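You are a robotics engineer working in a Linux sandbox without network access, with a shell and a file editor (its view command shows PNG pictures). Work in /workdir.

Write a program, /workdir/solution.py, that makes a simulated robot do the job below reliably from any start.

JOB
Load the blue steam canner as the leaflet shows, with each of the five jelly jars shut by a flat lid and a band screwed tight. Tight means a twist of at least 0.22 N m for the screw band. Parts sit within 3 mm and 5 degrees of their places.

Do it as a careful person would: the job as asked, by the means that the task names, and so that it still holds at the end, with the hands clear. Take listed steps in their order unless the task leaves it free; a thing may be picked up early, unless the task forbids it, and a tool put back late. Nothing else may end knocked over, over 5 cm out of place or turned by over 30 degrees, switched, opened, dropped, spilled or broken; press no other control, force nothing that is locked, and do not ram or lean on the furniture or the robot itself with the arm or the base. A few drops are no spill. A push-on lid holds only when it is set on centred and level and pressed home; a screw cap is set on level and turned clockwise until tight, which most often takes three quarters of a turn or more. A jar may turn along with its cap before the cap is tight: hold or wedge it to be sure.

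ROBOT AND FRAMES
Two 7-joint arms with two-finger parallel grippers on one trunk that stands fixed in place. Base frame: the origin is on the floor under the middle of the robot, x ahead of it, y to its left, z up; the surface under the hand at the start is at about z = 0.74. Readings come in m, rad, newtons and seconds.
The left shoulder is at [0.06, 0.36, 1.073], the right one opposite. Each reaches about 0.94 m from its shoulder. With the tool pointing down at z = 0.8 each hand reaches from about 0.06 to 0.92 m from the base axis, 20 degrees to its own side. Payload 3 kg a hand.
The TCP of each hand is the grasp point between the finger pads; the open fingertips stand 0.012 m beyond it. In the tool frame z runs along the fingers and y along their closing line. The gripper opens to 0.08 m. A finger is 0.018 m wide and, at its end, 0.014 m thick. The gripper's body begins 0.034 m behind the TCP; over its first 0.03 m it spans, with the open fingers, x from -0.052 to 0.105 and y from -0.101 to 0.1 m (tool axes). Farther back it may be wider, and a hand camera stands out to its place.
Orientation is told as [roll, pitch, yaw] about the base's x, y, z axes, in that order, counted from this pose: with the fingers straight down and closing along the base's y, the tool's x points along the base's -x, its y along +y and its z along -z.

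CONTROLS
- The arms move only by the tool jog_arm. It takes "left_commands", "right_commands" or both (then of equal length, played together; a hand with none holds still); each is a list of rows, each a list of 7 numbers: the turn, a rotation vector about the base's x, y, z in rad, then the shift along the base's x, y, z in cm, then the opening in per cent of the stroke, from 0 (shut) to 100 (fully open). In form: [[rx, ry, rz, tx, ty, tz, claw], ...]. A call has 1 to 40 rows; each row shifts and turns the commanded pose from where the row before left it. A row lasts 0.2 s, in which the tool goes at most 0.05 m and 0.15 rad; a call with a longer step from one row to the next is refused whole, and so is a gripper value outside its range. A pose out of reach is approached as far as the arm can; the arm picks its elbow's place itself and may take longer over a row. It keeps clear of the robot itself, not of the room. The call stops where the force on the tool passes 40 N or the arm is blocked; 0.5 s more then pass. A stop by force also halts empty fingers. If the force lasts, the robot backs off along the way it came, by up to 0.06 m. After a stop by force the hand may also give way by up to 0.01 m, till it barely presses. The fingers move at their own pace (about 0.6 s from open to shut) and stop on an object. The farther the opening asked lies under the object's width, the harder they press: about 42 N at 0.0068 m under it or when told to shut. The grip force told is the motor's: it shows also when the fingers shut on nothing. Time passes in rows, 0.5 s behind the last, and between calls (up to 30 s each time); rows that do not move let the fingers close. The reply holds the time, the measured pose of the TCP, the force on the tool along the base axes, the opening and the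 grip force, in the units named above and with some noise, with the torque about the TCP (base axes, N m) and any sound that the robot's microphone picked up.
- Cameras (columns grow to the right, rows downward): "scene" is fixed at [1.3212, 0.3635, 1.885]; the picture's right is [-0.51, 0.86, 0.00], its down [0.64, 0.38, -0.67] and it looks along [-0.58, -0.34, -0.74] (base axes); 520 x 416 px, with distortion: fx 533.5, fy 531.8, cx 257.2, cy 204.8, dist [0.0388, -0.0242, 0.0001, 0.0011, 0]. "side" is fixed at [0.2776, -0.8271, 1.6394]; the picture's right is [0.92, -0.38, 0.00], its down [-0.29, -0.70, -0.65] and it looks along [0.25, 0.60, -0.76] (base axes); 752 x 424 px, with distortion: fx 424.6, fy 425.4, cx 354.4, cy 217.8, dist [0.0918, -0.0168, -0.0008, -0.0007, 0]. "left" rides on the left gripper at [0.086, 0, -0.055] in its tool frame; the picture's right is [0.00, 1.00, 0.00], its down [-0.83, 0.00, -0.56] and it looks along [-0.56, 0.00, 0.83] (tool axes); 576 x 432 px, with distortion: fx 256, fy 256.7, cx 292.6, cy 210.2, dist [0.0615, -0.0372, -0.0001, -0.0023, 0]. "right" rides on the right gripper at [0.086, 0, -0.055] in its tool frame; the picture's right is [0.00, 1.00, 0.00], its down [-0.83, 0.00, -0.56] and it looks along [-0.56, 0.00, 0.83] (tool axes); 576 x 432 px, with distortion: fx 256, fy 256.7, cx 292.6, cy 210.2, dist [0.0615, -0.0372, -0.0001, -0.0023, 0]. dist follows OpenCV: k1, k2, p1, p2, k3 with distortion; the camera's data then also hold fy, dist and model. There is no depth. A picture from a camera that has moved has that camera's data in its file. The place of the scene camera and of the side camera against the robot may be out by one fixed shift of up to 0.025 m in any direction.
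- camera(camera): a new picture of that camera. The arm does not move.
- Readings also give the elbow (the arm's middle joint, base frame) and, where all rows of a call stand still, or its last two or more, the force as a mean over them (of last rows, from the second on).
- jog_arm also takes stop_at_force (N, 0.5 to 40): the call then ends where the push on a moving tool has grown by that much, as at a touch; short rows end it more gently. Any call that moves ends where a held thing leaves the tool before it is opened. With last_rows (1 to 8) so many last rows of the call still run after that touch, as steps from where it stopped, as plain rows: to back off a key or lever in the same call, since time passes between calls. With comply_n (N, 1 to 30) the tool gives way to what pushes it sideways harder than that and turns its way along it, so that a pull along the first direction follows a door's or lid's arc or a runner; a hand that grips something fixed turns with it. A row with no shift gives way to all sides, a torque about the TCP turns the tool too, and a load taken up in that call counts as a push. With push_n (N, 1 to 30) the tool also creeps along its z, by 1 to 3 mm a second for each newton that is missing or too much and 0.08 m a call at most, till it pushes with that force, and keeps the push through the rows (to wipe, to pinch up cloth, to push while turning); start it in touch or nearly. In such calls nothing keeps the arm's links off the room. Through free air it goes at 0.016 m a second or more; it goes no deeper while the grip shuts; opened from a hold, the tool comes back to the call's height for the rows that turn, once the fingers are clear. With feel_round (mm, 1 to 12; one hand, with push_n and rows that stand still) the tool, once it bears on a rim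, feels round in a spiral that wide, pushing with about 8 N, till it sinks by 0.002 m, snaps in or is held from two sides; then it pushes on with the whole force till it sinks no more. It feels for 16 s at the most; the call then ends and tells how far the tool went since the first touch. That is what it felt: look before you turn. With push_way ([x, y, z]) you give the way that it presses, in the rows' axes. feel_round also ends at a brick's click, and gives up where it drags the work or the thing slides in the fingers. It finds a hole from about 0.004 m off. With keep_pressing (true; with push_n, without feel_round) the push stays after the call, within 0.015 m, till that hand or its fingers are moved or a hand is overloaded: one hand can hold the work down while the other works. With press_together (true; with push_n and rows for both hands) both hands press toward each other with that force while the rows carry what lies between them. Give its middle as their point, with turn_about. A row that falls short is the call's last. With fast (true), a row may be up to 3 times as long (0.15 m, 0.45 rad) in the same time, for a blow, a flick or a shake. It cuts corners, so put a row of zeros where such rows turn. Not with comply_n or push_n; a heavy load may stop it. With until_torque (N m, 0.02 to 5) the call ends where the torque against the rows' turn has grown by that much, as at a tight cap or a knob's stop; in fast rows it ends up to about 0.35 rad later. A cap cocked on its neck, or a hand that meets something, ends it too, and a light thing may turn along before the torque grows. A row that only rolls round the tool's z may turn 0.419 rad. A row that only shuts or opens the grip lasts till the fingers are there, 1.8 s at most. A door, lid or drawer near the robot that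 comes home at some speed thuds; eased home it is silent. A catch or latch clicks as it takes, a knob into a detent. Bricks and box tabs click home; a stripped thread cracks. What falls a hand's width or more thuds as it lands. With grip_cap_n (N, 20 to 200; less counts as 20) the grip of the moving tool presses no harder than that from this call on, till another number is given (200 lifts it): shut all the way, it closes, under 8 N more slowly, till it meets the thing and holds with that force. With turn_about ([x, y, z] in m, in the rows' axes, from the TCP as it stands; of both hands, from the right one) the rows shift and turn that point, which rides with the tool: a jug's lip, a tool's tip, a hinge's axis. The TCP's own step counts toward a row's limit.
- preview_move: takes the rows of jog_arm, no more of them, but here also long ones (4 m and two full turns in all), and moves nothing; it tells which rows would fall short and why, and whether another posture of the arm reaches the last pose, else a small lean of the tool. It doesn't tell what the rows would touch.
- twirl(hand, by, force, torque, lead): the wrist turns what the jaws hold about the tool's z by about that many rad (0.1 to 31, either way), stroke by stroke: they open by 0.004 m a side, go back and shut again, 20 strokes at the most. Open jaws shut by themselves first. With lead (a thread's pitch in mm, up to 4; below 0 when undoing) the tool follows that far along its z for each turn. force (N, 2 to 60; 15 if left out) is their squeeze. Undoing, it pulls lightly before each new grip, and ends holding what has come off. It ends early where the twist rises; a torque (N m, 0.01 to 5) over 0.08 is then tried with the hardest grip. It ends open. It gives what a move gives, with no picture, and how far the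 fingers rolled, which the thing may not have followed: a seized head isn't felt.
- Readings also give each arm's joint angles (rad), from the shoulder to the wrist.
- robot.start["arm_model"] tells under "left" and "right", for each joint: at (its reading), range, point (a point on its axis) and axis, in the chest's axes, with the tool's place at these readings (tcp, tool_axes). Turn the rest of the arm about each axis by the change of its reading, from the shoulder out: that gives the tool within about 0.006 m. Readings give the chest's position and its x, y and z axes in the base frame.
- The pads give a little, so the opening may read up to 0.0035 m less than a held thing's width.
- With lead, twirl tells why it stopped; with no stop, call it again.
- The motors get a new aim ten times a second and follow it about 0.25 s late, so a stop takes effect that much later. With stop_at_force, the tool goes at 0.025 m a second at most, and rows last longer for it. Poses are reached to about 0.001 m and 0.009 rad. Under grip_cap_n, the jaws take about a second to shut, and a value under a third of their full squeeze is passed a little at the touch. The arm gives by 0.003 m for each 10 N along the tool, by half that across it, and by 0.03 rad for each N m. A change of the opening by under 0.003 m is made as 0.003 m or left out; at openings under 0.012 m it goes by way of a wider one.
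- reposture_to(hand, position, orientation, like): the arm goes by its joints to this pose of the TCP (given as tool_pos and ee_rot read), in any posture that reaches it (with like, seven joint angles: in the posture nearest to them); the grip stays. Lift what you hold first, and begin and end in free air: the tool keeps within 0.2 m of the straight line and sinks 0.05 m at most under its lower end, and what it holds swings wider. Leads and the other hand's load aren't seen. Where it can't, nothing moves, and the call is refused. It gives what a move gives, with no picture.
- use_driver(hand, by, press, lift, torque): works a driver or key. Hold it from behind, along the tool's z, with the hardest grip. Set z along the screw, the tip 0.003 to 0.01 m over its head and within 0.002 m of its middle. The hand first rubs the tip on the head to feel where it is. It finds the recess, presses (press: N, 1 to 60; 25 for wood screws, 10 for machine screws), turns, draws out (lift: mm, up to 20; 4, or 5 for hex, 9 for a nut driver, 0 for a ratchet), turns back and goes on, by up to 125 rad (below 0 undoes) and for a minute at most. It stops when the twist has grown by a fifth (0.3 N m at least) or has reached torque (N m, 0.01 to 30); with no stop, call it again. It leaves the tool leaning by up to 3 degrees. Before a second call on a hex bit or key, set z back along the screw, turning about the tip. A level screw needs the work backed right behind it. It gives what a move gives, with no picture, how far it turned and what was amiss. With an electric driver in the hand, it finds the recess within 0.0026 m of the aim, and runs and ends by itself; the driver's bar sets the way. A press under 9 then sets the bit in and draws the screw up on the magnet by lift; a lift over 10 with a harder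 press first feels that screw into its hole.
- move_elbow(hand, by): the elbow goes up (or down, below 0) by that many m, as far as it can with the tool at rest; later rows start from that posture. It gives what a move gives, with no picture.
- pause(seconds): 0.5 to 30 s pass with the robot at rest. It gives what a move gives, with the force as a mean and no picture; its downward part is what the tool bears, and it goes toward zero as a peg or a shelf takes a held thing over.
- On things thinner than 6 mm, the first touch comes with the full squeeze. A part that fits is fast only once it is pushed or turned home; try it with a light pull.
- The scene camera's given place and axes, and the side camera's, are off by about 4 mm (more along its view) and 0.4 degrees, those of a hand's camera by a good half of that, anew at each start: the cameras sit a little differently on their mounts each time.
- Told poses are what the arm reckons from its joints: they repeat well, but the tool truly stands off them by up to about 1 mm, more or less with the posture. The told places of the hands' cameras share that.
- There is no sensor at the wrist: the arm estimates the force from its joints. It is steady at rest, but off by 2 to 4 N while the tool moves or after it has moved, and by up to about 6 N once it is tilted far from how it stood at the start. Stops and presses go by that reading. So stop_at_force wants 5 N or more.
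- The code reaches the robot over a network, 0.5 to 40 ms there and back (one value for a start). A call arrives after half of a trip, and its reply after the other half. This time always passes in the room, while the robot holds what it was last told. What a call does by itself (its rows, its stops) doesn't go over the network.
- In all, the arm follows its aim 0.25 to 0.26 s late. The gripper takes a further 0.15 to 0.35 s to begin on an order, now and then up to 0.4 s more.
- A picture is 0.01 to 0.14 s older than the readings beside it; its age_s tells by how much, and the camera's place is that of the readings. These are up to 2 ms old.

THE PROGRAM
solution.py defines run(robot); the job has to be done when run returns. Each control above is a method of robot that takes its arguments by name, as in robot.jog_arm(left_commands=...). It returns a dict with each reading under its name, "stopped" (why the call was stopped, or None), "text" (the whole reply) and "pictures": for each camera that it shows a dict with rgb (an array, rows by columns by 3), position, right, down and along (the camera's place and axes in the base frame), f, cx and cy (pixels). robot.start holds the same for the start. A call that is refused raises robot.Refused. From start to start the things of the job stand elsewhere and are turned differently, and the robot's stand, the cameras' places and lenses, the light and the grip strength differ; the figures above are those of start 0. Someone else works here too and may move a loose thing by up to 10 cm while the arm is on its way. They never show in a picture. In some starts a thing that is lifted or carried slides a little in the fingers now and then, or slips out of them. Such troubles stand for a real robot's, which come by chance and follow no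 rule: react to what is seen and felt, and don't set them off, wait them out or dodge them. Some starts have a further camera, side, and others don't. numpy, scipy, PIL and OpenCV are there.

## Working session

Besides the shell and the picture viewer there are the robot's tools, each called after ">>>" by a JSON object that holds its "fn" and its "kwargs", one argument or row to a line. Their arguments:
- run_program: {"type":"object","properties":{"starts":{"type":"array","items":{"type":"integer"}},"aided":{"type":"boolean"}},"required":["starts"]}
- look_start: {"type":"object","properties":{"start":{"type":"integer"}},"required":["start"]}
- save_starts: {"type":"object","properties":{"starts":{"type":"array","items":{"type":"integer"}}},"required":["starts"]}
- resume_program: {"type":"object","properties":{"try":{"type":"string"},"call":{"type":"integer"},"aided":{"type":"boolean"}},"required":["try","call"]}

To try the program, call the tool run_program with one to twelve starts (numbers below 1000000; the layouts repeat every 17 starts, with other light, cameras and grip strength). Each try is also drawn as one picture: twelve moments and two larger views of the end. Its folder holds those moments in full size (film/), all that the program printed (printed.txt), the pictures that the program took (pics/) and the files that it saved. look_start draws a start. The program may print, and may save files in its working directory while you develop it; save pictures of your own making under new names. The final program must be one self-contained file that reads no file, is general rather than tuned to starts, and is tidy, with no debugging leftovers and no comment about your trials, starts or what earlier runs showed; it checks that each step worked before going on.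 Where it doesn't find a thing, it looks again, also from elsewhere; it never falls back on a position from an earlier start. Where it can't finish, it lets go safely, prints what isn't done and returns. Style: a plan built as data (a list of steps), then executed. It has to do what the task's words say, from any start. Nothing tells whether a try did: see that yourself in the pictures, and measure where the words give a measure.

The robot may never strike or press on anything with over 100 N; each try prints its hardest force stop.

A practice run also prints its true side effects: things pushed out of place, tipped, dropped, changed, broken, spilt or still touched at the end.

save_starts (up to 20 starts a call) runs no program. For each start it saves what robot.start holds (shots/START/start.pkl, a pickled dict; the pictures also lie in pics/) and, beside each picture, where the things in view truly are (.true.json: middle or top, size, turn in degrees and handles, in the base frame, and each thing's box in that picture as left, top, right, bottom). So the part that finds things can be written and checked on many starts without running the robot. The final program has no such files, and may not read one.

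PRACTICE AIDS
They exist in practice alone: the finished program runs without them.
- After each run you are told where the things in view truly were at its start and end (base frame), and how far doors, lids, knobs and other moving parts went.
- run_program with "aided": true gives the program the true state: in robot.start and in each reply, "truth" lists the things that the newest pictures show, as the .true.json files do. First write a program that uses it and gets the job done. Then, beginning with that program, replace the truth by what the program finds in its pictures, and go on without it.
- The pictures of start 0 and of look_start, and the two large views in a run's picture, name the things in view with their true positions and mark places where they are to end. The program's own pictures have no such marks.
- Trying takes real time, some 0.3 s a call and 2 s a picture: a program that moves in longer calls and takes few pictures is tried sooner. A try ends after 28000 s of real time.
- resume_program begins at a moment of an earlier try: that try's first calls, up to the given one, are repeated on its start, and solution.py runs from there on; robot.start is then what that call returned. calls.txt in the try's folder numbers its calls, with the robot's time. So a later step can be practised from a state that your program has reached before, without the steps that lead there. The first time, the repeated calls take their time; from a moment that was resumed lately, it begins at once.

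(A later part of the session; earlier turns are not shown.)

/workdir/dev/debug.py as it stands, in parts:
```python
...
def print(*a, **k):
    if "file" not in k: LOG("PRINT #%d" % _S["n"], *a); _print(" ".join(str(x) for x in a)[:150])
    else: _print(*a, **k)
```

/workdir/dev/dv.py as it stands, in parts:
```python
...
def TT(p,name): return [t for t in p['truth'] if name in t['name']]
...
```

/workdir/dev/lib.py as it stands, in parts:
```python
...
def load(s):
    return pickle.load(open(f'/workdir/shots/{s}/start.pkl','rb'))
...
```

```bash
cd /workdir/dev; cat plan.py debug.py dv.py
```

```text
Step = namedtuple("Step", "name action")


def make_plan(job):
    plan = [
        Step("find the parts", job.survey),
        Step("check the right camera", lambda: job.calibrate_camera(job.right)),
        Step("rack into the pan", job.load_rack),
        Step("check the left camera", lambda: job.calibrate_camera(job.left)),
    ]
    plan += [Step(f"jar {n} into the rack", job.load_jar) for n in range(1, 6)]
    plan += [Step(f"lid {n} on its jar", job.load_lid) for n in range(1, 6)]
    for n in range(1, 6):
        plan += [Step(f"band {n} on its jar", job.load_band), Step(f"band {n} tight", job.tighten)]
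    return plan + [Step("dome on the pan", job.load_dome), Step("thermometer into the dome", job.load_meter)]


def carry_out(robot, job, step):
    """Try a step; after trouble, let go, look at the table anew and try again."""
    for attempt in range(4):
        try:
            if attempt:
                job.let_go()
                job.survey()
            step.action()
            return True
        except (Trouble, robot.Refused) as trouble:
            print(f"{step.name}: {trouble}")
    return False


def run(robot):
    job = Job(robot)
    plan = make_plan(job)
    done = list(itertools.takewhile(lambda step: carry_out(robot, job, step), plan))
    try:
        job.let_go()
    except (Trouble, robot.Refused) as trouble:
        print(f"taking the hands clear: {trouble}")
    left = [step.name for step in plan[len(done):]]
    print(f"Not done: {', '.join(left)}." if left else "The canner is loaded.")


# ---- dev only
import pickle, time, functools, sys
_log = open("log.txt", "w"); _S = {"n": 0, "job": None, "tag": ""}
def LOG(*a):
    j = _S["job"]; print("%6.1f" % (j.left.readings["clock"] if j else 0), *a, file=_log, flush=True)
def _f(v):
    if isinstance(v, Arm): return v.name
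    if isinstance(v, np.ndarray) and v.shape == (3, 3): return "A(%.2f,%.2f)" % (yaw_of(v), np.arcsin(np.clip(-v[2, 0], -1, 1)))
    if isinstance(v, (list, tuple)): return "[" + " ".join(_f(x) for x in v) + "]"
    if isinstance(v, np.ndarray): return str(np.round(v, 4))
    if isinstance(v, float): return "%.4f" % v
    if callable(v) or isinstance(v, View): return "_"
    return str(v)
_N = {"pan": "pan", "rack": "rack", "knob": "rack", "jar": "jelly", "shut jar": "jelly", "lid": "sealing", "band": "band", "tight band": "band", "dome": "dome", "meter": "thermo", "thermometer": "thermo", "dial": "thermo"}
def TRUE(kind, near):
    ts = [t for t in _S["job"].left.readings.get("truth", []) if _N.get(kind, "?") in t["name"]]
    if not ts: return None
    return min(ts, key=lambda t: np.linalg.norm(np.array([*t["centre"][:2], t["foot_top_z"][0]]) - near))
def TS(kind, near):
    t = TRUE(kind, near)
    return "" if not t else "true %s z%.3f yaw %d tilt %d" % (t["centre"][:2], t["foot_top_z"][0], t["yaw"], t["tilt"])
_init = Job.__init__
def __init(self, robot): _init(self, robot); _S["job"] = self
Job.__init__ = __init
_call = Arm.call
def __call(self, control, **k):
    r = _call(self, control, **k); _S["n"] += 1
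    if control == "camera":
        pic = dict(r["pictures"][self.name]); pic["rgb"] = cv2.imencode(".png", pic["rgb"])[1]
        fr = sys._getframe(); names = []
        while fr: names.append(fr.f_code.co_name); fr = fr.f_back
        tag = next((n for n in names if n in ("survey", "calibrate_camera", "approach", "lower", "sight_pan", "spot_meter", "gauge")), "check")
        pickle.dump({"pic": pic, "truth": r.get("truth"), "mount": self.camera.mount, "wood": self.camera.wood, "hand": self.name, "hold": self.hold and tuple(self.hold),
                     "state": {a: b for a, b in self.readings.items() if a not in ("pictures", "arm_model", "truth")}}, open("c%04d_%s_%s.pkl" % (_S["n"], _S["tag"], tag), "wb"))
    elif r.get("stopped") or "push_n" in k or "until_torque" in k or control == "pause":
        LOG("   #%d" % _S["n"], self.name, control, {a: b for a, b in k.items() if "commands" not in a}, _f(self.pos), "yaw %.2f" % yaw_of(self.axes), "F", self.read("contact_force"), "T", self.read("torque"), "w %.4f" % self.width, (r.get("stopped") or "")[:110])
    if "sound" in r.get("text", "") or "thud" in r.get("text", "") or "crack" in r.get("text", ""): LOG("   SOUND", [l for l in r["text"].split("\n") if "sound" in l or "thud" in l or "crack" in l])
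    return r
Arm.call = __call
_locate = locate
def locate(view, kind, near, half):
    foot = _locate(view, kind, near, half)
    t = TRUE(kind, near if foot is None else foot); s = ""
    if t and foot is not None: s = "err %s z%.3f tilt %d" % (((foot[:2] - t["centre"][:2]) * 1e3).round(1), t["foot_top_z"][0], t["tilt"])
    LOG("#%d locate" % _S["n"], kind, "NONE near %s %s" % (_f(near), TS(kind, near)) if foot is None else "%s moved %s fit %.2f %s" % (_f(foot[:2]), ((foot - near)[:2] * 1e3).round(1), circle_fit(view, kind, foot[None])[0], s))
    return foot
_slide = slide_of
def slide_of(view, kind, foot):
    r = _slide(view, kind, foot); t = TRUE(kind, foot)
    LOG("#%d slide" % _S["n"], kind, "%.1f" % (r * 1e3), "true %s tilt %d" % (((np.array([*t["centre"][:2], t["foot_top_z"][0]]) - foot) * 1e3).round(1), t["tilt"]) if t else ""); return r
def TM():
    t = TRUE("meter", np.zeros(3)); return "true %s tilt %d" % (t["centre"], t["tilt"]) if t else ""
_fm = find_meter
def find_meter(views, near):
    f, d, s = _fm(views, near); LOG("#%d find_meter %.2f" % (_S["n"], f), _f(d + 0.0185 * s), "tilt %.1f" % np.degrees(np.arccos(-s[2])), TM()); return f, d, s
def _wrap(cls, name, after=None):
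    f = getattr(cls, name)
    def g(self, *a, **k):
        r = f(self, *a, **k); LOG("#%d" % _S["n"], name, _f(a) if name != "lower" else a[0].hold.kind, "->", _f(r) if r is not None else "", after(self, *a) if after else ""); return r
    setattr(cls, name, g)
for _n in ("choose", "serve", "turn_rack", "sight_pocket", "find_loose", "sight_pan"): _wrap(Job, _n)
_wrap(Job, "calibrate_camera", lambda j, a: "%s %s yaw %.1f %s" % ((a.camera.mount[:3] * 1e3).round(1), np.degrees(a.camera.mount[3:]).round(2), np.degrees(j.rack_yaw), TS("rack", j.pan)))
_wrap(Job, "grasp", lambda j, a, k, p, w: "at %s w %.4f %s" % (_f(a.pos), a.width, TS(k, p - 0.02 * UP)))
_wrap(Job, "lower", lambda j, a, s, *r: "at %s left %.1f %s" % (_f(a.pos), 1e3 * (a.pos[2] - a.hold.drop - s[2]), TS(a.hold.kind, s)))
_wrap(Job, "twist", lambda j, a, s: "%s | %s" % (TS("band", a.pos), TS("jar", a.pos)))
_g = Job.gauge
def __g(j, a, d0, s0):
    d, s = _g(j, a, d0, s0); LOG("#%d gauge" % _S["n"], _f(d0), _f(s0), "->", _f(d), _f(s), _f(a.pos + a.axes @ (d + 0.0185 * s)), "tilt %.1f" % np.degrees(np.arccos(-(a.axes @ s)[2])), TM()); return d, s
Job.gauge = __g
_wrap(Job, "rim_grip"); _wrap(Job, "insert_meter", lambda *a: TM())
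_carry = carry_out
def carry_out(robot, job, step):
    _S["tag"] = step.name.replace(" ", "-")[:8].strip("-"); t = time.process_time(); LOG("STEP #%d" % _S["n"], step.name); r = _carry(robot, job, step); LOG("   cpu %.1f" % (time.process_time() - t)); return r
_print = print
def print(*a, **k):
    if "file" not in k: LOG("PRINT #%d" % _S["n"], *a); _print(" ".join(str(x) for x in a)[:150])
    else: _print(*a, **k)
import sys,os,pickle,glob; sys.path.insert(0,'/workdir/dev')
import lib
from lib import pk,save,grid
for _f in ('head','consts','view','find'):
    if os.path.exists(f'/workdir/dev/{_f}.py'): exec(compile(open(f'/workdir/dev/{_f}.py').read(),_f,'exec'))
def hand(p):
    d=lambda h:np.linalg.norm(np.array(p['state'][h+'_tool_pos'])-p['pic']['position']); return min(('left','right'),key=d)
WOOD={}
def V(p,mount=np.zeros(6),run=None):
    h=hand(p); s=p['state']; cam=Camera(); cam.mount=mount
    if run:
        if (run,h) not in WOOD:
            q=sorted(glob.glob(f'/workdir/runs/{run}/p*_{h}_*.pkl'))[0]; q=pickle.load(open(q,'rb')); c=Camera(); View(q['pic'],c,np.array(q['state'][h+'_tool_pos']),Rotation.from_euler('xyz',q['state'][h+'_ee_rot']).as_matrix()@TOOL_DOWN,.08); WOOD[run,h]=c.wood
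        cam.wood=WOOD[run,h]
    return View(p['pic'],cam,np.array(s[h+'_tool_pos']),Rotation.from_euler('xyz',s[h+'_ee_rot']).as_matrix()@TOOL_DOWN,s[h+'_width'])
def TT(p,name): return [t for t in p['truth'] if name in t['name']]
def TC(p,name): return [np.array(t['centre']) for t in TT(p,name)]
S11=(17,19,20,21,30,18,22,23,28,31,32,26)
def draw(v,curves,k=2,col=(0,255,0)):
    im=cv2.resize(v.picture['rgb'],None,fx=k,fy=k,interpolation=cv2.INTER_CUBIC)
    for u,w in ((v.pixels(np.concatenate([np.reshape(c,(-1,3)) for c in curves]))+.5)*k-.5) if len(curves) else []:
        if abs(u)<1e4 and abs(w)<1e4: cv2.circle(im,(int(round(u)),int(round(w))),1,col,-1)
    return im
def truecal(run,h):
    f=f'/workdir/dev/cache_{run}_{h}.pkl'
    if os.path.exists(f): return pickle.load(open(f,'rb'))
    D=[]
    for p in pk(run,f'p*_{h}_*.pkl'):
        t=TT(p,'rack')[0]; c=np.array(t['centre']); z=.751 if c[2]<.773 else .755
        if c[2]>.777 or np.linalg.norm(c-p['pic']['position'])>.27: continue
        v=V(p); d=dark_dots(v,at(c,z),.1); H=rack_holes([*c[:2],np.radians(t['yaw']-18)],z)
        if len(d) and len(match(d,H,.006)[0])>=13: D.append((v,v.pixels(d),H,z))
    x=np.zeros(6+3*len(D))
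    if not D: return x
    def HH(x,k,H): c=H.mean(0); q=x[6+3*k:9+3*k]; return (H-c)@turn([0,0,q[2]]).T+c+[q[0],q[1],0]
    for g in (.007,.003):
        M=[]
        for k,(v,uv,H,z) in enumerate(D): v.remount(x[:6]); M.append(match(v.ground(uv,z),HH(x,k,H),g))
        def fn(x):
            for v,*_ in D: v.remount(x[:6])
            return np.concatenate([(v.pixels(HH(x,k,H)[i])-uv[d]).ravel()*.3 for k,((v,uv,H,z),(d,i)) in enumerate(zip(D,M))]+[x[:3]/.006,x[3:6]/.008,x[6:]/np.tile([.0005,.0005,.005],len(D))])
        x=least_squares(fn,x,loss='soft_l1',x_scale=.001).x
    pickle.dump(x[:6],open(f,'wb')); return x[:6]
R9=[f'009_start{s}' for s in (1,2,3,4,6,9)]; R11=[f'011_start{s}' for s in S11]
def views(runs,pat):
    for r in runs:
        for f in sorted(glob.glob(f'/workdir/runs/{r}/{pat}')):
            p=pickle.load(open(f,'rb')); p['name']=r[:3]+'_'+r.split('start')[1]+'/'+os.path.basename(f)[:-4]; yield p,V(p,truecal(r,hand(p)),r)
def nearest(p,v,name): return min(TC(p,name),key=lambda c:apart(c,v.tcp))
def shots(ss):
    for s in ss:
        st=lib.load(s); T=lib.alltruth(s)
        for h in ('left','right'):
            p={'pic':st['pictures'][h],'state':st,'truth':T,'name':f'shot{s}/{h}'}; yield p,V(p)

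NAME={'pan':'pan','rack':'rack','jar':'jelly','lid':'sealing','band':'band','dome':'dome'}
FOOT={'pan':.74,'rack':.74,'jar':.74,'lid':.758,'band':.74,'dome':.74}
np.set_printoptions(linewidth=200,suppress=True)
def C(f):
    p=pickle.load(open(f,'rb')); p['pic']['rgb']=cv2.imdecode(p['pic']['rgb'],1); p['name']=f.split('runs/')[1][:-4].replace('start','')
    h=p['hand']; s=p['state']; cam=Camera(); cam.mount=p['mount']; cam.wood=p['wood']
    return p,View(p['pic'],cam,np.array(s[h+'_tool_pos']),Rotation.from_euler('xyz',s[h+'_ee_rot']).as_matrix()@TOOL_DOWN,s[h+'_width'])
def CS(pat): return (C(f) for f in sorted(glob.glob('/workdir/runs/'+pat+'.pkl')))
def show(pats,n=3,name='a',k=1):
    ims=[]
    for pat in pats:
        for p,v in CS(pat):
            im=p['pic']['rgb'].copy(); cv2.putText(im,p['name'],(5,20),0,.55,(255,255,0),2); ims.append(im)
    save(name,grid(ims,n),k)
def meter_curves(d,a):
    u=unit(np.cross(a,[.6,.7,.4])); w=np.cross(a,u); x,y,_=ring(DIAL_RADIUS,0,30).T; rim=x[:,None]*u+y[:,None]*w
    return [d+rim-DIAL_HALF*a,d+rim+DIAL_HALF*a,d+np.linspace(0,STEM_TIP,10)[:,None]*a]
def meter_crop(v,d,a,h=50,k=4):
    im=cv2.copyMakeBorder(draw(v,meter_curves(d,a),k),999,999,999,999,0); u,w=(v.pixels(d+.01*a)*k).astype(int).clip(-500,2500)+999; return im[w-h*k:w+h*k,u-h*k:u+h*k]
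```

```bash
cd /workdir; ls runs/013_start4 | head -20; grep -n -e STEP -e PRINT -e SOUND runs/013_start4/log.txt | cut -c1-170
```

```text
c0003_find-the_survey.pkl
c0006_find-the_survey.pkl
c0008_find-the_survey.pkl
c0010_find-the_survey.pkl
c0013_find-the_survey.pkl
c0015_find-the_survey.pkl
c0018_check-th_calibrate_camera.pkl
c0020_check-th_calibrate_camera.pkl
c0022_check-th_calibrate_camera.pkl
c0024_rack-int_sight_pan.pkl
c0026_rack-int_sight_pan.pkl
c0028_rack-int_approach.pkl
c0030_rack-int_approach.pkl
c0037_rack-int_lower.pkl
c0044_rack-int_check.pkl
c0047_check-th_calibrate_camera.pkl
c0049_check-th_calibrate_camera.pkl
c0051_check-th_calibrate_camera.pkl
c0053_jar-1-in_approach.pkl
c0055_jar-1-in_approach.pkl
1:   0.0 STEP #0 find the parts
9:  26.6 STEP #15 check the right camera
12:  59.1 STEP #22 rack into the pan
25:  94.3 STEP #44 check the left camera
28: 112.6 STEP #51 jar 1 into the rack
40: 138.9 STEP #68 jar 2 into the rack
52: 165.6 STEP #86 jar 3 into the rack
64: 190.9 STEP #104 jar 4 into the rack
76: 215.0 STEP #122 jar 5 into the rack
88: 238.6 STEP #140 lid 1 on its jar
99: 266.8 STEP #159 lid 2 on its jar
110: 289.6 STEP #176 lid 3 on its jar
121: 312.9 STEP #194 lid 4 on its jar
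132: 335.2 STEP #212 lid 5 on its jar
143: 356.6 STEP #230 band 1 on its jar
157: 411.7 STEP #253 band 1 tight
194: 519.6 STEP #329 band 2 on its jar
208: 579.5 STEP #353 band 2 tight
225: 634.1 STEP #385 band 3 on its jar
239: 689.0 STEP #409 band 3 tight
258: 743.4 STEP #445 band 4 on its jar
271: 801.0 STEP #468 band 4 tight
289: 857.4 STEP #504 band 5 on its jar
303: 915.3 STEP #528 band 5 tight
309: 932.7 PRINT #538 band 5 tight: the right arm was stopped in row 24 (right hand): the force on the tool passed its limit at 55 N (the readings are from after the stop
354:1087.7 STEP #637 dome on the pan
363:1114.8 PRINT #652 dome on the pan: the left arm was stopped in row 3 (left hand): the held thing left the tool; the commanded pose is now the measured one
383:1184.6 STEP #693 thermometer into the dome
400:1293.0 PRINT #742 The canner is loaded.
```

```bash
cd /workdir; for s in 0 6 9; do echo == $s; grep -e PRINT -e SOUND -e 'STEP.*lid' runs/013_start$s/log.txt | cut -c1-170; done
```

```text
== 0
 249.7 STEP #140 lid 1 on its jar
 277.0 STEP #158 lid 2 on its jar
 299.9 STEP #176 lid 3 on its jar
 323.2 STEP #194 lid 4 on its jar
 345.5 STEP #212 lid 5 on its jar
 804.5    SOUND ['heard: thud']
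 804.5 PRINT #466 band 4 on its jar: the right arm was stopped in row 7 (right hand): the held thing left the tool; the commanded pose is now the measured one
 849.1 PRINT #490 band 4 on its jar: the band is moving
 893.4 PRINT #513 band 4 on its jar: the band is moving
 937.7 PRINT #536 band 4 on its jar: the band is moving
 947.0 PRINT #540 Not done: band 4 on its jar, band 4 tight, band 5 on its jar, band 5 tight, dome on the pan, thermometer into the dome.
== 6
 369.1 STEP #204 lid 1 on its jar
 396.4 STEP #222 lid 2 on its jar
 418.0 STEP #240 lid 3 on its jar
 441.9 PRINT #256 lid 3 on its jar: the knob is moving
 501.8 PRINT #285 lid 3 on its jar: the jar in the rack isn't where it was
 568.6 PRINT #318 lid 3 on its jar: the jar in the rack isn't where it was
 636.3 PRINT #351 lid 3 on its jar: the jar in the rack isn't where it was
 654.0 PRINT #358 Not done: lid 3 on its jar, lid 4 on its jar, lid 5 on its jar, band 1 on its jar, band 1 tight, band 2 on its jar, band 2 tight, band 3 on its jar, ban
== 9
 245.1 STEP #140 lid 1 on its jar
 273.5 STEP #159 lid 2 on its jar
 294.9 STEP #176 lid 3 on its jar
 354.2 STEP #216 lid 4 on its jar
 369.4 PRINT #227 lid 4 on its jar: the jar in the rack isn't where it was
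 439.0 PRINT #260 lid 4 on its jar: the jar in the rack isn't where it was
 509.6 PRINT #293 lid 4 on its jar: the jar in the rack isn't where it was
 579.9 PRINT #326 lid 4 on its jar: the jar in the rack isn't where it was
 596.8 PRINT #333 Not done: lid 4 on its jar, lid 5 on its jar, band 1 on its jar, band 1 tight, band 2 on its jar, band 2 tight, band 3 on its jar, band 3 tight, band 4 
```

```bash
cd /workdir; dev/lg 013_start4 230 330 | head -60; echo ......; dev/lg 013_start4 525 560
```

```text
 356.6 #230 locate lid [ 0.6081 -0.0206] moved [-0.5 -0.3] fit 0.70 err [-0.9 -0.6] z0.811 tilt 0
 356.6 STEP #230 band 1 on its jar
 356.6 #230 serve [right lid 0.7850] -> 1 
 356.6 #230 choose [right [[ 0.522 -0.37 0.755] [0.7184 0.0067 0.8226]] 0.0620 0.0000] -> [A(0.73,-0.00) A(-0.10,-0.00)] 
 360.2 #232 locate band [ 0.5165 -0.3659] moved [-5.5 4.1] fit 0.48 err [ -9.5 -153.9] z0.740 tilt 0
 361.8 #234 locate band [ 0.516 -0.3657] moved [-0.5 0.1] fit 0.69 err [ -10. -153.7] z0.740 tilt 0
 367.2 #238 grasp [right band [ 0.516 -0.3657 0.755 ] 0.0500] -> at [ 0.5165 -0.3653 0.7551] w 0.0507 true [0.526, -0.212] z0.740 yaw -93 tilt 0
 375.1 #241 locate lid [0.719 0.007] moved [0.6 0.3] fit 0.50 err [-1. 1.] z0.811 tilt 0
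 375.1 #241 slide band 0.0 true [-239.3 -71.9 -117.7] tilt 0
 379.6 #244 right {f6} [0.719 0.0066 0.8232] yaw -2.64 F [0.7 1.2 2.7] T [-0.1 0.09 0.12] w 0.0507 touch8
 379.6 #244 lower band -> [0.719 0.007 0.8076] at [0.719 0.0066 0.8232] left 0.5 true [0.48, -0.066] z0.740 yaw -96 tilt 0
 386.7 #245 right {'push_n': 12, 'until_torque': 0.4} [0.7202 0.0076 0.8203] yaw -0.97 F [-1.4 1.5 12.1] T [-0.16 0.08 0.01] w 0.0507 
 398.9 #249 grasp [right band [0.7202 0.0076 0.8203] 0.0500] -> at [0.7203 0.0077 0.8206] w 0.0503 true [0.48, -0.066] z0.740 yaw -96 tilt 0
 407.6 #250 right {'push_n': 12, 'until_torque': 0.4} [0.7199 0.0086 0.8181] yaw -0.97 F [-4.5 -0.1 13.4] T [-0.29 0.33 0. ] w 0.0503 
 411.7 STEP #253 band 1 tight
 411.7 #253 choose [right [[0.719 0.007 0.818]] 0.0580 0.0000] -> [A(-0.10,-0.00)] 
 415.4 #255 locate shut jar [0.7193 0.008 ] moved [0.2 1.1] fit 0.57 err [-1.7 0. ] z0.755 tilt 0
 416.9 #257 locate shut jar [0.719 0.0085] moved [-0.3 0.5] fit 0.59 err [-2. 0.5] z0.755 tilt 0
 422.1 #261 grasp [right band [0.719 0.0085 0.818 ] 0.0500] -> at [0.7187 0.0091 0.8175] w 0.0507 true [0.48, -0.066] z0.740 yaw -96 tilt 0
 442.5 #268 grasp [left jar [0.489 0. 0.93 ] 0.0510] -> at [4.885e-01 8.000e-04 9.291e-01] w 0.0511 true [0.489, 0.0] z0.904 yaw 140 tilt 1
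 443.5 #269 right {'until_torque': 0.3} [ 0.4885 -0. 0.9673] yaw -3.01 F [ 0.1 -0.2 2.3] T [ 0.05 -0.05 -0.28] w 0.0507 stopped in row 3 (right hand): the torque grew by the amount asked; th
 445.0 #270 right pause {'seconds': 1.0} [ 4.886e-01 -1.000e-04 9.672e-01] yaw -3.01 F [0.1 0.5 2.3] T [-0.09 -0.08 -0.05] w 0.0507 
 447.2 #272 right pause {'seconds': 1.0} [ 4.886e-01 -1.000e-04 9.675e-01] yaw -3.03 F [0.2 0.7 0.9] T [ 0.12 -0.06 0.18] w 0.0507 
 449.4 #274 right pause {'seconds': 1.0} [ 0.4886 -0. 0.9673] yaw -3.04 F [ 0.9 -0.4 1.7] T [ 0.16 0.01 -0.05] w 0.0507 
 451.6 #276 right pause {'seconds': 1.0} [ 4.885e-01 -2.000e-04 9.675e-01] yaw -3.06 F [0.9 0.5 1.9] T [0.12 0.02 0.03] w 0.0503 
 453.8 #278 right pause {'seconds': 1.0} [ 4.886e-01 -2.000e-04 9.674e-01] yaw -3.07 F [1. 1. 2.5] T [-0.06 -0.06 -0.2 ] w 0.0503 
 456.0 #280 right pause {'seconds': 1.0} [ 4.885e-01 -1.000e-04 9.674e-01] yaw -3.09 F [0.2 2.1 2.1] T [-0.4 -0.11 0.04] w 0.0503 
 458.2 #282 right pause {'seconds': 1.0} [ 4.884e-01 -1.000e-04 9.673e-01] yaw -3.10 F [-0.2 1.8 2.3] T [-0.37 -0.23 -0.12] w 0.0503 
 460.4 #284 right pause {'seconds': 1.0} [ 4.885e-01 -1.000e-04 9.674e-01] yaw -3.11 F [-0.2 1.2 2.4] T [-0.18 -0.12 0.04] w 0.0503 
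 465.7 #289 right {'until_torque': 0.3} [4.889e-01 9.000e-04 9.682e-01] yaw -3.02 F [1.3 0.3 2.4] T [-0.13 -0.03 -0.34] w 0.0507 stopped in row 3 (right hand): the torque grew by the amount 
 467.2 #290 right pause {'seconds': 1.0} [4.889e-01 9.000e-04 9.681e-01] yaw -3.02 F [0.1 0.5 2.3] T [0.11 0.1 0.11] w 0.0507 
 469.4 #292 right pause {'seconds': 1.0} [4.889e-01 9.000e-04 9.680e-01] yaw -3.03 F [0.7 0.2 1.6] T [-0.24 -0.04 -0.08] w 0.0507 
 471.6 #294 right pause {'seconds': 1.0} [4.89e-01 9.00e-04 9.68e-01] yaw -3.04 F [ 0.8 -0.6 2.5] T [0.28 0.15 0.27] w 0.0507 
 473.8 #296 right pause {'seconds': 1.0} [4.89e-01 9.00e-04 9.68e-01] yaw -3.06 F [ 0.8 -0.4 2.5] T [0.24 0.11 0.27] w 0.0507 
 476.0 #298 right pause {'seconds': 1.0} [4.891e-01 9.000e-04 9.680e-01] yaw -3.07 F [0.7 0.4 2.9] T [-0.33 -0.04 -0.03] w 0.0503 
 478.2 #300 right pause {'seconds': 1.0} [4.891e-01 8.000e-04 9.680e-01] yaw -3.09 F [1.2 0. 3.1] T [0.12 0.22 0.05] w 0.0503 
 480.4 #302 right pause {'seconds': 1.0} [4.891e-01 8.000e-04 9.680e-01] yaw -3.11 F [0.9 0.6 2.9] T [-0.37 0.04 -0.05] w 0.0503 
 482.6 #304 right pause {'seconds': 1.0} [4.889e-01 8.000e-04 9.680e-01] yaw -3.12 F [ 1.8 -0.1 3.2] T [0.15 0.41 0.21] w 0.0503 
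 488.9 #309 right {'until_torque': 0.3} [4.889e-01 9.000e-04 9.690e-01] yaw 3.11 F [1. 0.7 1.7] T [ 0.02 -0.06 -0.22] w 0.0500 stopped in row 8 (right hand): the torque grew by the amount as
 490.4 #310 right pause {'seconds': 1.0} [0.4893 0.0012 0.9687] yaw 3.11 F [0.3 1.3 1.8] T [-0.42 -0.22 -0.19] w 0.0500 
 492.6 #312 right pause {'seconds': 1.0} [0.4893 0.0012 0.9686] yaw 3.10 F [0.2 0.4 1.8] T [0.08 0.06 0.15] w 0.0500 
 494.9 #314 right pause {'seconds': 1.0} [0.4893 0.0011 0.9688] yaw 3.09 F [1. 0.8 1.7] T [-0.35 -0.13 0.02] w 0.0500 
 497.1 #316 right pause {'seconds': 1.0} [0.4894 0.0011 0.9686] yaw 3.08 F [0.9 0.8 2.4] T [-0.4 -0.09 0.07] w 0.0500 
 499.3 #318 right pause {'seconds': 1.0} [0.4893 0.0011 0.9688] yaw 3.07 F [0.6 1. 1.8] T [ 0.21 -0.07 0.57] w 0.0500 
 499.3 #318 twist [right A(-3.00,-0.00)] -> true [0.48, -0.066] z0.740 yaw -96 tilt 0 | true [0.488, 0.001] z0.903 yaw 139 tilt 0
 509.5 #322 sight_pocket [_ 1] -> [0.7184 0.0072 0.755 ] 
 509.5 #322 slide shut jar 3.2 true [ 2.4 -0.8 -3.2] tilt 0
 515.1 #325 right {f6} [0.7188 0.0078 0.8208] yaw -0.10 F [-0.3 0.9 3.6] T [-0.19 0.04 0.08] w 0.0500 touch11
 515.1 #325 lower shut jar -> [0.7184 0.0072 0.755 ] at [0.7188 0.0078 0.8208] left 3.3 true [0.721, 0.007] z0.755 yaw -43 tilt 0
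 519.6 #329 locate shut jar [0.719 0.0072] moved [-0.1 0.3] fit 0.56 err [-1. 0.2] z0.755 tilt 0
 519.6 STEP #329 band 2 on its jar
 519.6 #329 serve [right lid 0.7850] -> 2 
 525.0 #330 choose [right [[ 0.522 -0.286 0.755] [0.6811 0.0666 0.8226]] 0.0620 0.0000] -> [A(0.94,-0.00) A(1.15,-0.00)] 
......
 911.2 #525 right {'push_n': 12, 'until_torque': 0.4} [ 0.6107 -0.0194 0.818 ] yaw -0.93 F [-3.4 -1.3 11.4] T [-0.21 0.14 0. ] w 0.0507 
 915.3 STEP #528 band 5 tight
 915.3 #528 choose [right [[ 0.61 -0.0203 0.818 ]] 0.0580 0.0000] -> [A(0.52,-0.00)] 
 919.5 #530 locate shut jar [ 0.61 -0.0195] moved [0.1 0.8] fit 0.60 err [-1. 0.5] z0.755 tilt 0
 920.9 #532 locate shut jar [ 0.6091 -0.0196] moved [-0.9 -0.1] fit 0.72 err [-1.9 0.4] z0.755 tilt 0
 926.1 #536 grasp [right band [ 0.6091 -0.0196 0.818 ] 0.0500] -> at [ 0.6089 -0.0196 0.8176] w 0.0507 true [0.615, 0.05] z0.803 yaw -166 tilt 0
 932.7 #538 right {} [ 0.5146 -0.0119 0.9675] yaw 2.86 F [ 3.2 -1. -0.3] T [ 0.06 0.09 -0.36] w 0.0507 stopped in row 24 (right hand): the force on the tool passed its limit at 55 N (the rea
 932.7 PRINT #538 band 5 tight: the right arm was stopped in row 24 (right hand): the force on the tool passed its limit at 55 N (the readings are from after the stop) (hand on the other arm
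 947.2 #542 right {f7} [ 0.609 -0.0196 0.8262] yaw 0.52 F [0.8 0.8 1. ] T [-0.15 0.08 0.02] w 0.0507 touch8
 977.6 #559 choose [right [[ 0.61 -0.0203 0.818 ]] 0.0580 0.0000] -> [A(0.52,-0.00)] 
```

```bash
cd /workdir; dev/lg 013_start6 236 320; echo; dev/lg 013_start9 176 262
```

```text
 414.3 #236 lower lid -> [ 0.7515 -0.0872 0.8155] at [ 0.7522 -0.087 0.8263] left 0.1 true [0.751, -0.088] z0.815 yaw -83 tilt 0
 418.0 #240 locate lid [ 0.7519 -0.0876] moved [ 0.4 -0.4] fit 0.59 err [0.9 0.4] z0.811 tilt 0
 418.0 STEP #240 lid 3 on its jar
 421.7 #242 locate knob [ 0.811 -0.0895] moved [0.7 0.2] fit 0.49 err [0. 0.5] z0.744 tilt 0
 423.1 #244 locate knob [ 0.8112 -0.0895] moved [0.1 0.1] fit 0.39 err [0.2 0.5] z0.744 tilt 0
 428.0 #248 grasp [right knob [ 0.8112 -0.0895 0.802 ] 0.0215] -> at [ 0.8121 -0.09 0.8018] w 0.0216 true [0.811, -0.09] z0.744 yaw -164 tilt 0
 440.4 #254 locate knob [ 0.8137 -0.0922] moved [ 3.4 -2.5] fit 0.32 err [ 3.7 -2.2] z0.744 tilt 0
 441.9 #256 locate knob [ 0.8108 -0.0893] moved [-2.9 2.9] fit 0.50 err [0.8 0.7] z0.744 tilt 0
 441.9 PRINT #256 lid 3 on its jar: the knob is moving
 476.6 #274 serve [right jar 0.7850] -> 4 
 486.6 #275 choose [right [[ 0.6103 -0.4337 0.7685] [ 0.7561 -0.064 0.826 ]] 0.0580 0.0000] -> [A(1.47,-0.00) A(1.15,-0.00)] 
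 490.9 #277 locate lid [ 0.6118 -0.4324] moved [1.6 1.3] fit 0.58 err [0.8 0.6] z0.758 tilt 0
 492.6 #279 locate lid [ 0.6118 -0.4325] moved [ 0. -0.1] fit 0.59 err [0.8 0.5] z0.758 tilt 0
 496.5 #282 grasp [right lid [ 0.6118 -0.4325 0.7685] 0.0440] -> at [ 0.6116 -0.4323 0.7685] w 0.0440 true [0.611, -0.433] z0.758 yaw -89 tilt 0
 501.8 #285 locate jar NONE near [ 0.7561 -0.064 0.755 ] true [0.763, -0.051] z0.755 yaw 73 tilt 0
 501.8 PRINT #285 lid 3 on its jar: the jar in the rack isn't where it was
 511.9 #289 right {f7} [ 0.6124 -0.4324 0.7684] yaw 1.47 F [ 0.8 -1.1 -0.1] T [-0.11 0.16 -0.07] w 0.0440 touch9
 542.8 #306 serve [right jar 0.7850] -> 4 
 552.5 #307 choose [right [[ 0.6103 -0.4337 0.7685] [ 0.7561 -0.064 0.826 ]] 0.0580 0.0000] -> [A(1.47,-0.00) A(1.15,-0.00)] 
 556.8 #309 locate lid [ 0.6123 -0.4328] moved [2. 0.9] fit 0.61 err [0.3 0.2] z0.758 tilt 0
 558.5 #311 locate lid [ 0.6123 -0.4325] moved [0.1 0.2] fit 0.53 err [0.3 0.5] z0.758 tilt 0
 563.4 #315 grasp [right lid [ 0.6123 -0.4325 0.7685] 0.0440] -> at [ 0.6125 -0.4325 0.7691] w 0.0440 true [0.612, -0.434] z0.758 yaw -89 tilt 0
 568.6 #318 locate jar NONE near [ 0.7561 -0.064 0.755 ] true [0.763, -0.051] z0.755 yaw 73 tilt 0
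 568.6 PRINT #318 lid 3 on its jar: the jar in the rack isn't where it was

 294.9 #176 locate lid [0.7271 0.0093] moved [-0.4 -0.5] fit 0.67 err [1.1 0.3] z0.811 tilt 0
 294.9 STEP #176 lid 3 on its jar
 299.4 #178 locate knob [0.7506 0.0644] moved [ 0.9 -0.2] fit 0.47 err [1.6 0.4] z0.744 tilt 0
 300.8 #180 locate knob [0.7506 0.0639] moved [-0. -0.5] fit 0.41 err [ 1.6 -0.1] z0.744 tilt 0
 304.6 #183 grasp [right knob [0.7506 0.0639 0.802 ] 0.0215] -> at [0.7505 0.0634 0.8021] w 0.0216 true [0.75, 0.063] z0.744 yaw -167 tilt 0
 317.2 #189 locate knob [0.7493 0.0646] moved [-0.2 0.6] fit 0.39 err [1.3 0.6] z0.744 tilt 0
 318.7 #191 locate knob [0.7492 0.0643] moved [-0.1 -0.2] fit 0.30 err [1.2 0.3] z0.744 tilt 0
 323.4 #195 grasp [right knob [0.7492 0.0643 0.802 ] 0.0215] -> at [0.7497 0.0648 0.8026] w 0.0218 true [0.749, 0.064] z0.744 yaw 180 tilt 0
 331.8 #199 turn_rack [-2.1642] -> 
 331.8 #199 serve [right jar 0.7850] -> 3 
 331.8 #199 choose [right [[ 0.514 -0.182 0.7685] [0.7484 0.0041 0.826 ]] 0.0580 0.0000] -> [A(1.36,-0.00) A(0.21,-0.00)] 
 336.2 #201 locate lid [ 0.5103 -0.1809] moved [-3.8 1.1] fit 0.57 err [1.3 0.1] z0.758 tilt 0
 337.9 #203 locate lid [ 0.5104 -0.1811] moved [ 0.2 -0.1] fit 0.61 err [ 1.4 -0.1] z0.758 tilt 0
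 341.8 #206 grasp [right lid [ 0.5104 -0.1811 0.7685] 0.0440] -> at [ 0.5104 -0.1812 0.7682] w 0.0442 true [0.51, -0.181] z0.758 yaw -88 tilt 0
 347.2 #209 locate jar [0.7463 0.0048] moved [-2.2 0.7] fit 0.21 err [-34.7 -9.2] z0.755 tilt 0
 347.2 #209 slide lid 0.0 true [-0.6 -0.3 -1. ] tilt 0
 350.7 #212 lower lid -> [0.7463 0.0048 0.8155] at [0.7459 0.0052 0.825 ] left -0.7 true [0.745, 0.005] z0.814 yaw -154 tilt 0
 354.2 #216 locate lid [0.7487 0.0055] moved [2.4 0.7] fit 0.46 err [3.7 0.5] z0.812 tilt 3
 354.2 STEP #216 lid 4 on its jar
 354.2 #216 serve [right jar 0.7850] -> 2 
 354.2 #216 choose [right [[ 0.51 -0.118 0.7685] [0.692 0.0469 0.826 ]] 0.0580 0.0000] -> [A(1.36,-0.00) A(1.68,-0.00)] 
 358.0 #218 locate lid [ 0.5076 -0.1182] moved [-2.4 -0.2] fit 0.57 err [ 1.6 -0.2] z0.758 tilt 0
 359.7 #220 locate lid [ 0.5077 -0.1184] moved [ 0.1 -0.1] fit 0.61 err [ 1.7 -0.4] z0.758 tilt 0
 364.8 #224 grasp [right lid [ 0.5077 -0.1184 0.7685] 0.0440] -> at [ 0.5072 -0.1181 0.7683] w 0.0442 true [0.507, -0.118] z0.758 yaw -87 tilt 0
 369.4 #227 locate jar NONE near [0.692 0.0469 0.755 ] true [0.709, 0.017] z0.755 yaw -165 tilt 0
 369.4 PRINT #227 lid 4 on its jar: the jar in the rack isn't where it was
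 409.9 #248 serve [right jar 0.7850] -> 2 
 423.3 #249 choose [right [[ 0.5075 -0.118 0.7685] [0.692 0.0469 0.826 ]] 0.0580 0.0000] -> [A(1.47,-0.00) A(1.68,-0.00)] 
 427.7 #251 locate lid [ 0.5081 -0.1186] moved [ 0.6 -0.6] fit 0.54 err [1.1 0.4] z0.758 tilt 0
 429.3 #253 locate lid [ 0.5083 -0.1186] moved [0.2 0.1] fit 0.61 err [1.3 0.4] z0.758 tilt 0
 434.4 #257 grasp [right lid [ 0.5083 -0.1186 0.7685] 0.0440] -> at [ 0.5083 -0.1179 0.7684] w 0.0440 true [0.508, -0.119] z0.758 yaw -87 tilt 0
 439.0 #260 locate jar NONE near [0.692 0.0469 0.755 ] true [0.709, 0.017] z0.755 yaw -165 tilt 0
 439.0 PRINT #260 lid 4 on its jar: the jar in the rack isn't where it was
```

```bash
cd /workdir/dev; cat > t18.py <<'E'
from dv import *
for run,a,b in (('013_start9',170,230),('013_start6',40,290)):
    last=None
    for f in sorted(glob.glob(f'/workdir/runs/{run}/c*.pkl')):
        n=int(os.path.basename(f)[1:5])
        if a<=n<=b:
            p=pickle.load(open(f,'rb'))
            r=TT(p,'rack'); q=TT(p,'pan')
            s=(r and (r[0]['centre'],r[0]['yaw'],r[0]['tilt']), q and (q[0]['centre'],q[0]['yaw']))
            if r and q and s!=last: print(run,n,s); last=s
E
python3 t18.py; grep -e turn_rack ../runs/013_start6/log.txt; grep -e twist -e "until_torque': 0.3" -e pause ../runs/013_start4/log.txt | tail -22 | sed -e 's/  */ /g' | cut -c1-160
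```

```text
013_start9 170 (([0.749, 0.064, 0.775], -167.0, 0), ([0.748, 0.064, 0.759], -93.0))
013_start9 189 (([0.748, 0.064, 0.775], 180.0, 0), ([0.748, 0.064, 0.759], -93.0))
013_start9 201 (([0.748, 0.064, 0.775], 176.0, 0), ([0.748, 0.064, 0.759], -93.0))
013_start6 44 (([0.811, -0.089, 0.775], -42.0, 0), ([0.81, -0.09, 0.759], -90.0))
013_start6 69 (([0.811, -0.088, 0.775], -42.0, 0), ([0.81, -0.09, 0.759], -90.0))
013_start6 84 (([0.809, -0.09, 0.775], -3.0, 0), ([0.81, -0.09, 0.759], -90.0))
013_start6 97 (([0.809, -0.09, 0.775], 45.0, 0), ([0.81, -0.09, 0.759], -90.0))
013_start6 145 (([0.81, -0.089, 0.775], 97.0, 0), ([0.81, -0.09, 0.759], -90.0))
013_start6 157 (([0.81, -0.089, 0.775], 149.0, 0), ([0.81, -0.09, 0.759], -90.0))
013_start6 170 (([0.811, -0.09, 0.775], -164.0, 0), ([0.81, -0.09, 0.759], -90.0))
013_start6 254 (([0.81, -0.09, 0.775], -129.0, 0), ([0.81, -0.09, 0.759], -90.0))
 188.1 #94 turn_rack [1.6755] ->  
 313.0 #167 turn_rack [2.7227] ->  
1020.5 #582 right pause {'seconds': 1.0} [ 4.888e-01 -5.000e-04 9.677e-01] yaw -3.07 F [-0.2 0.3 0. ] T [ 0.08 -0.05 0.48] w 0.0507 
1022.7 #584 right pause {'seconds': 1.0} [ 4.889e-01 -5.000e-04 9.674e-01] yaw -3.08 F [-0.1 0. 1.5] T [ 0.17 -0.05 0.21] w 0.0507 
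1024.9 #586 right pause {'seconds': 1.0} [ 4.887e-01 -7.000e-04 9.675e-01] yaw -3.10 F [-0.1 0.1 0.7] T [-0.1 -0.17 0.1 ] w 0.0507 
1027.1 #588 right pause {'seconds': 1.0} [ 4.890e-01 -7.000e-04 9.675e-01] yaw -3.11 F [-0.5 -0.1 -0.5] T [ 0.06 -0.13 0.1 ] w 0.0507 
1029.3 #590 right pause {'seconds': 1.0} [ 4.891e-01 -8.000e-04 9.673e-01] yaw -3.13 F [-0.2 0.5 0.2] T [-0.01 -0.13 0.06] w 0.0507 
1035.0 #595 right jog_arm {'until_torque': 0.3} [4.896e-01 2.000e-04 9.690e-01] yaw -3.02 F [1.8 0.4 2.4] T [-0.18 0.06 -0.44] w 0.0507 stopped in row 3 (right 
1036.5 #596 right pause {'seconds': 1.0} [4.896e-01 3.000e-04 9.687e-01] yaw -3.02 F [1.2 0.7 2.1] T [-0.22 0.05 -0.4 ] w 0.0507 
1038.7 #598 right pause {'seconds': 1.0} [4.896e-01 3.000e-04 9.685e-01] yaw -3.02 F [1.1 0.5 1.6] T [-0.18 0.03 -0.09] w 0.0507 
1040.9 #600 right pause {'seconds': 1.0} [4.896e-01 2.000e-04 9.685e-01] yaw -3.03 F [ 1.1 -0.3 1.7] T [-0.01 0.01 -0.16] w 0.0507 
1043.1 #602 right pause {'seconds': 1.0} [4.896e-01 2.000e-04 9.686e-01] yaw -3.05 F [ 1.4 -0.9 1.2] T [0.48 0.24 0.25] w 0.0507 
1045.3 #604 right pause {'seconds': 1.0} [4.894e-01 3.000e-04 9.689e-01] yaw -3.06 F [ 0.9 -0.5 0.5] T [0.03 0.1 0.21] w 0.0507 
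1047.5 #606 right pause {'seconds': 1.0} [4.895e-01 2.000e-04 9.689e-01] yaw -3.08 F [ 1.1 -1. 0.8] T [0.33 0.06 0.37] w 0.0507 
1049.8 #608 right pause {'seconds': 1.0} [4.896e-01 2.000e-04 9.688e-01] yaw -3.09 F [ 0.3 -0.1 1.3] T [0.11 0.03 0.37] w 0.0507 
1052.0 #610 right pause {'seconds': 1.0} [4.895e-01 2.000e-04 9.689e-01] yaw -3.11 F [ 1.2 0.2 -0.5] T [-0.23 -0.03 0.08] w 0.0507 
1057.2 #615 right jog_arm {'until_torque': 0.3} [4.894e-01 6.000e-04 9.698e-01] yaw -3.03 F [ 0.6 -0.3 3. ] T [ 0.19 -0.15 0.04] w 0.0507 stopped in row 3 (righ
1058.8 #616 right pause {'seconds': 1.0} [4.895e-01 6.000e-04 9.698e-01] yaw -3.02 F [0.1 0.2 2.5] T [ 0.08 -0.14 0.06] w 0.0507 
1061.0 #618 right pause {'seconds': 1.0} [4.895e-01 6.000e-04 9.697e-01] yaw -3.03 F [-0.1 0.4 2.3] T [-0.18 -0.24 0.03] w 0.0507 
1063.2 #620 right pause {'seconds': 1.0} [4.895e-01 6.000e-04 9.697e-01] yaw -3.04 F [0.3 0.4 1.7] T [-0.25 -0.26 0.1 ] w 0.0507 
1065.4 #622 right pause {'seconds': 1.0} [4.895e-01 6.000e-04 9.697e-01] yaw -3.06 F [ 0.6 -0.9 1.7] T [ 0.01 -0.24 0.12] w 0.0507 
1067.6 #624 right pause {'seconds': 1.0} [4.896e-01 5.000e-04 9.696e-01] yaw -3.07 F [ 0.2 -0.5 1.6] T [-0.18 -0.27 0.35] w 0.0507 
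1069.8 #626 right pause {'seconds': 1.0} [4.896e-01 4.000e-04 9.696e-01] yaw -3.09 F [-0.2 -0.9 1.5] T [ 0.26 -0.28 0.49] w 0.0507 
1069.8 #626 twist [right A(-3.00,-0.00)] -> true [0.615, 0.05] z0.803 yaw -166 tilt 0 | true [0.488, 0.001] z0.902 yaw 65 tilt 1
```

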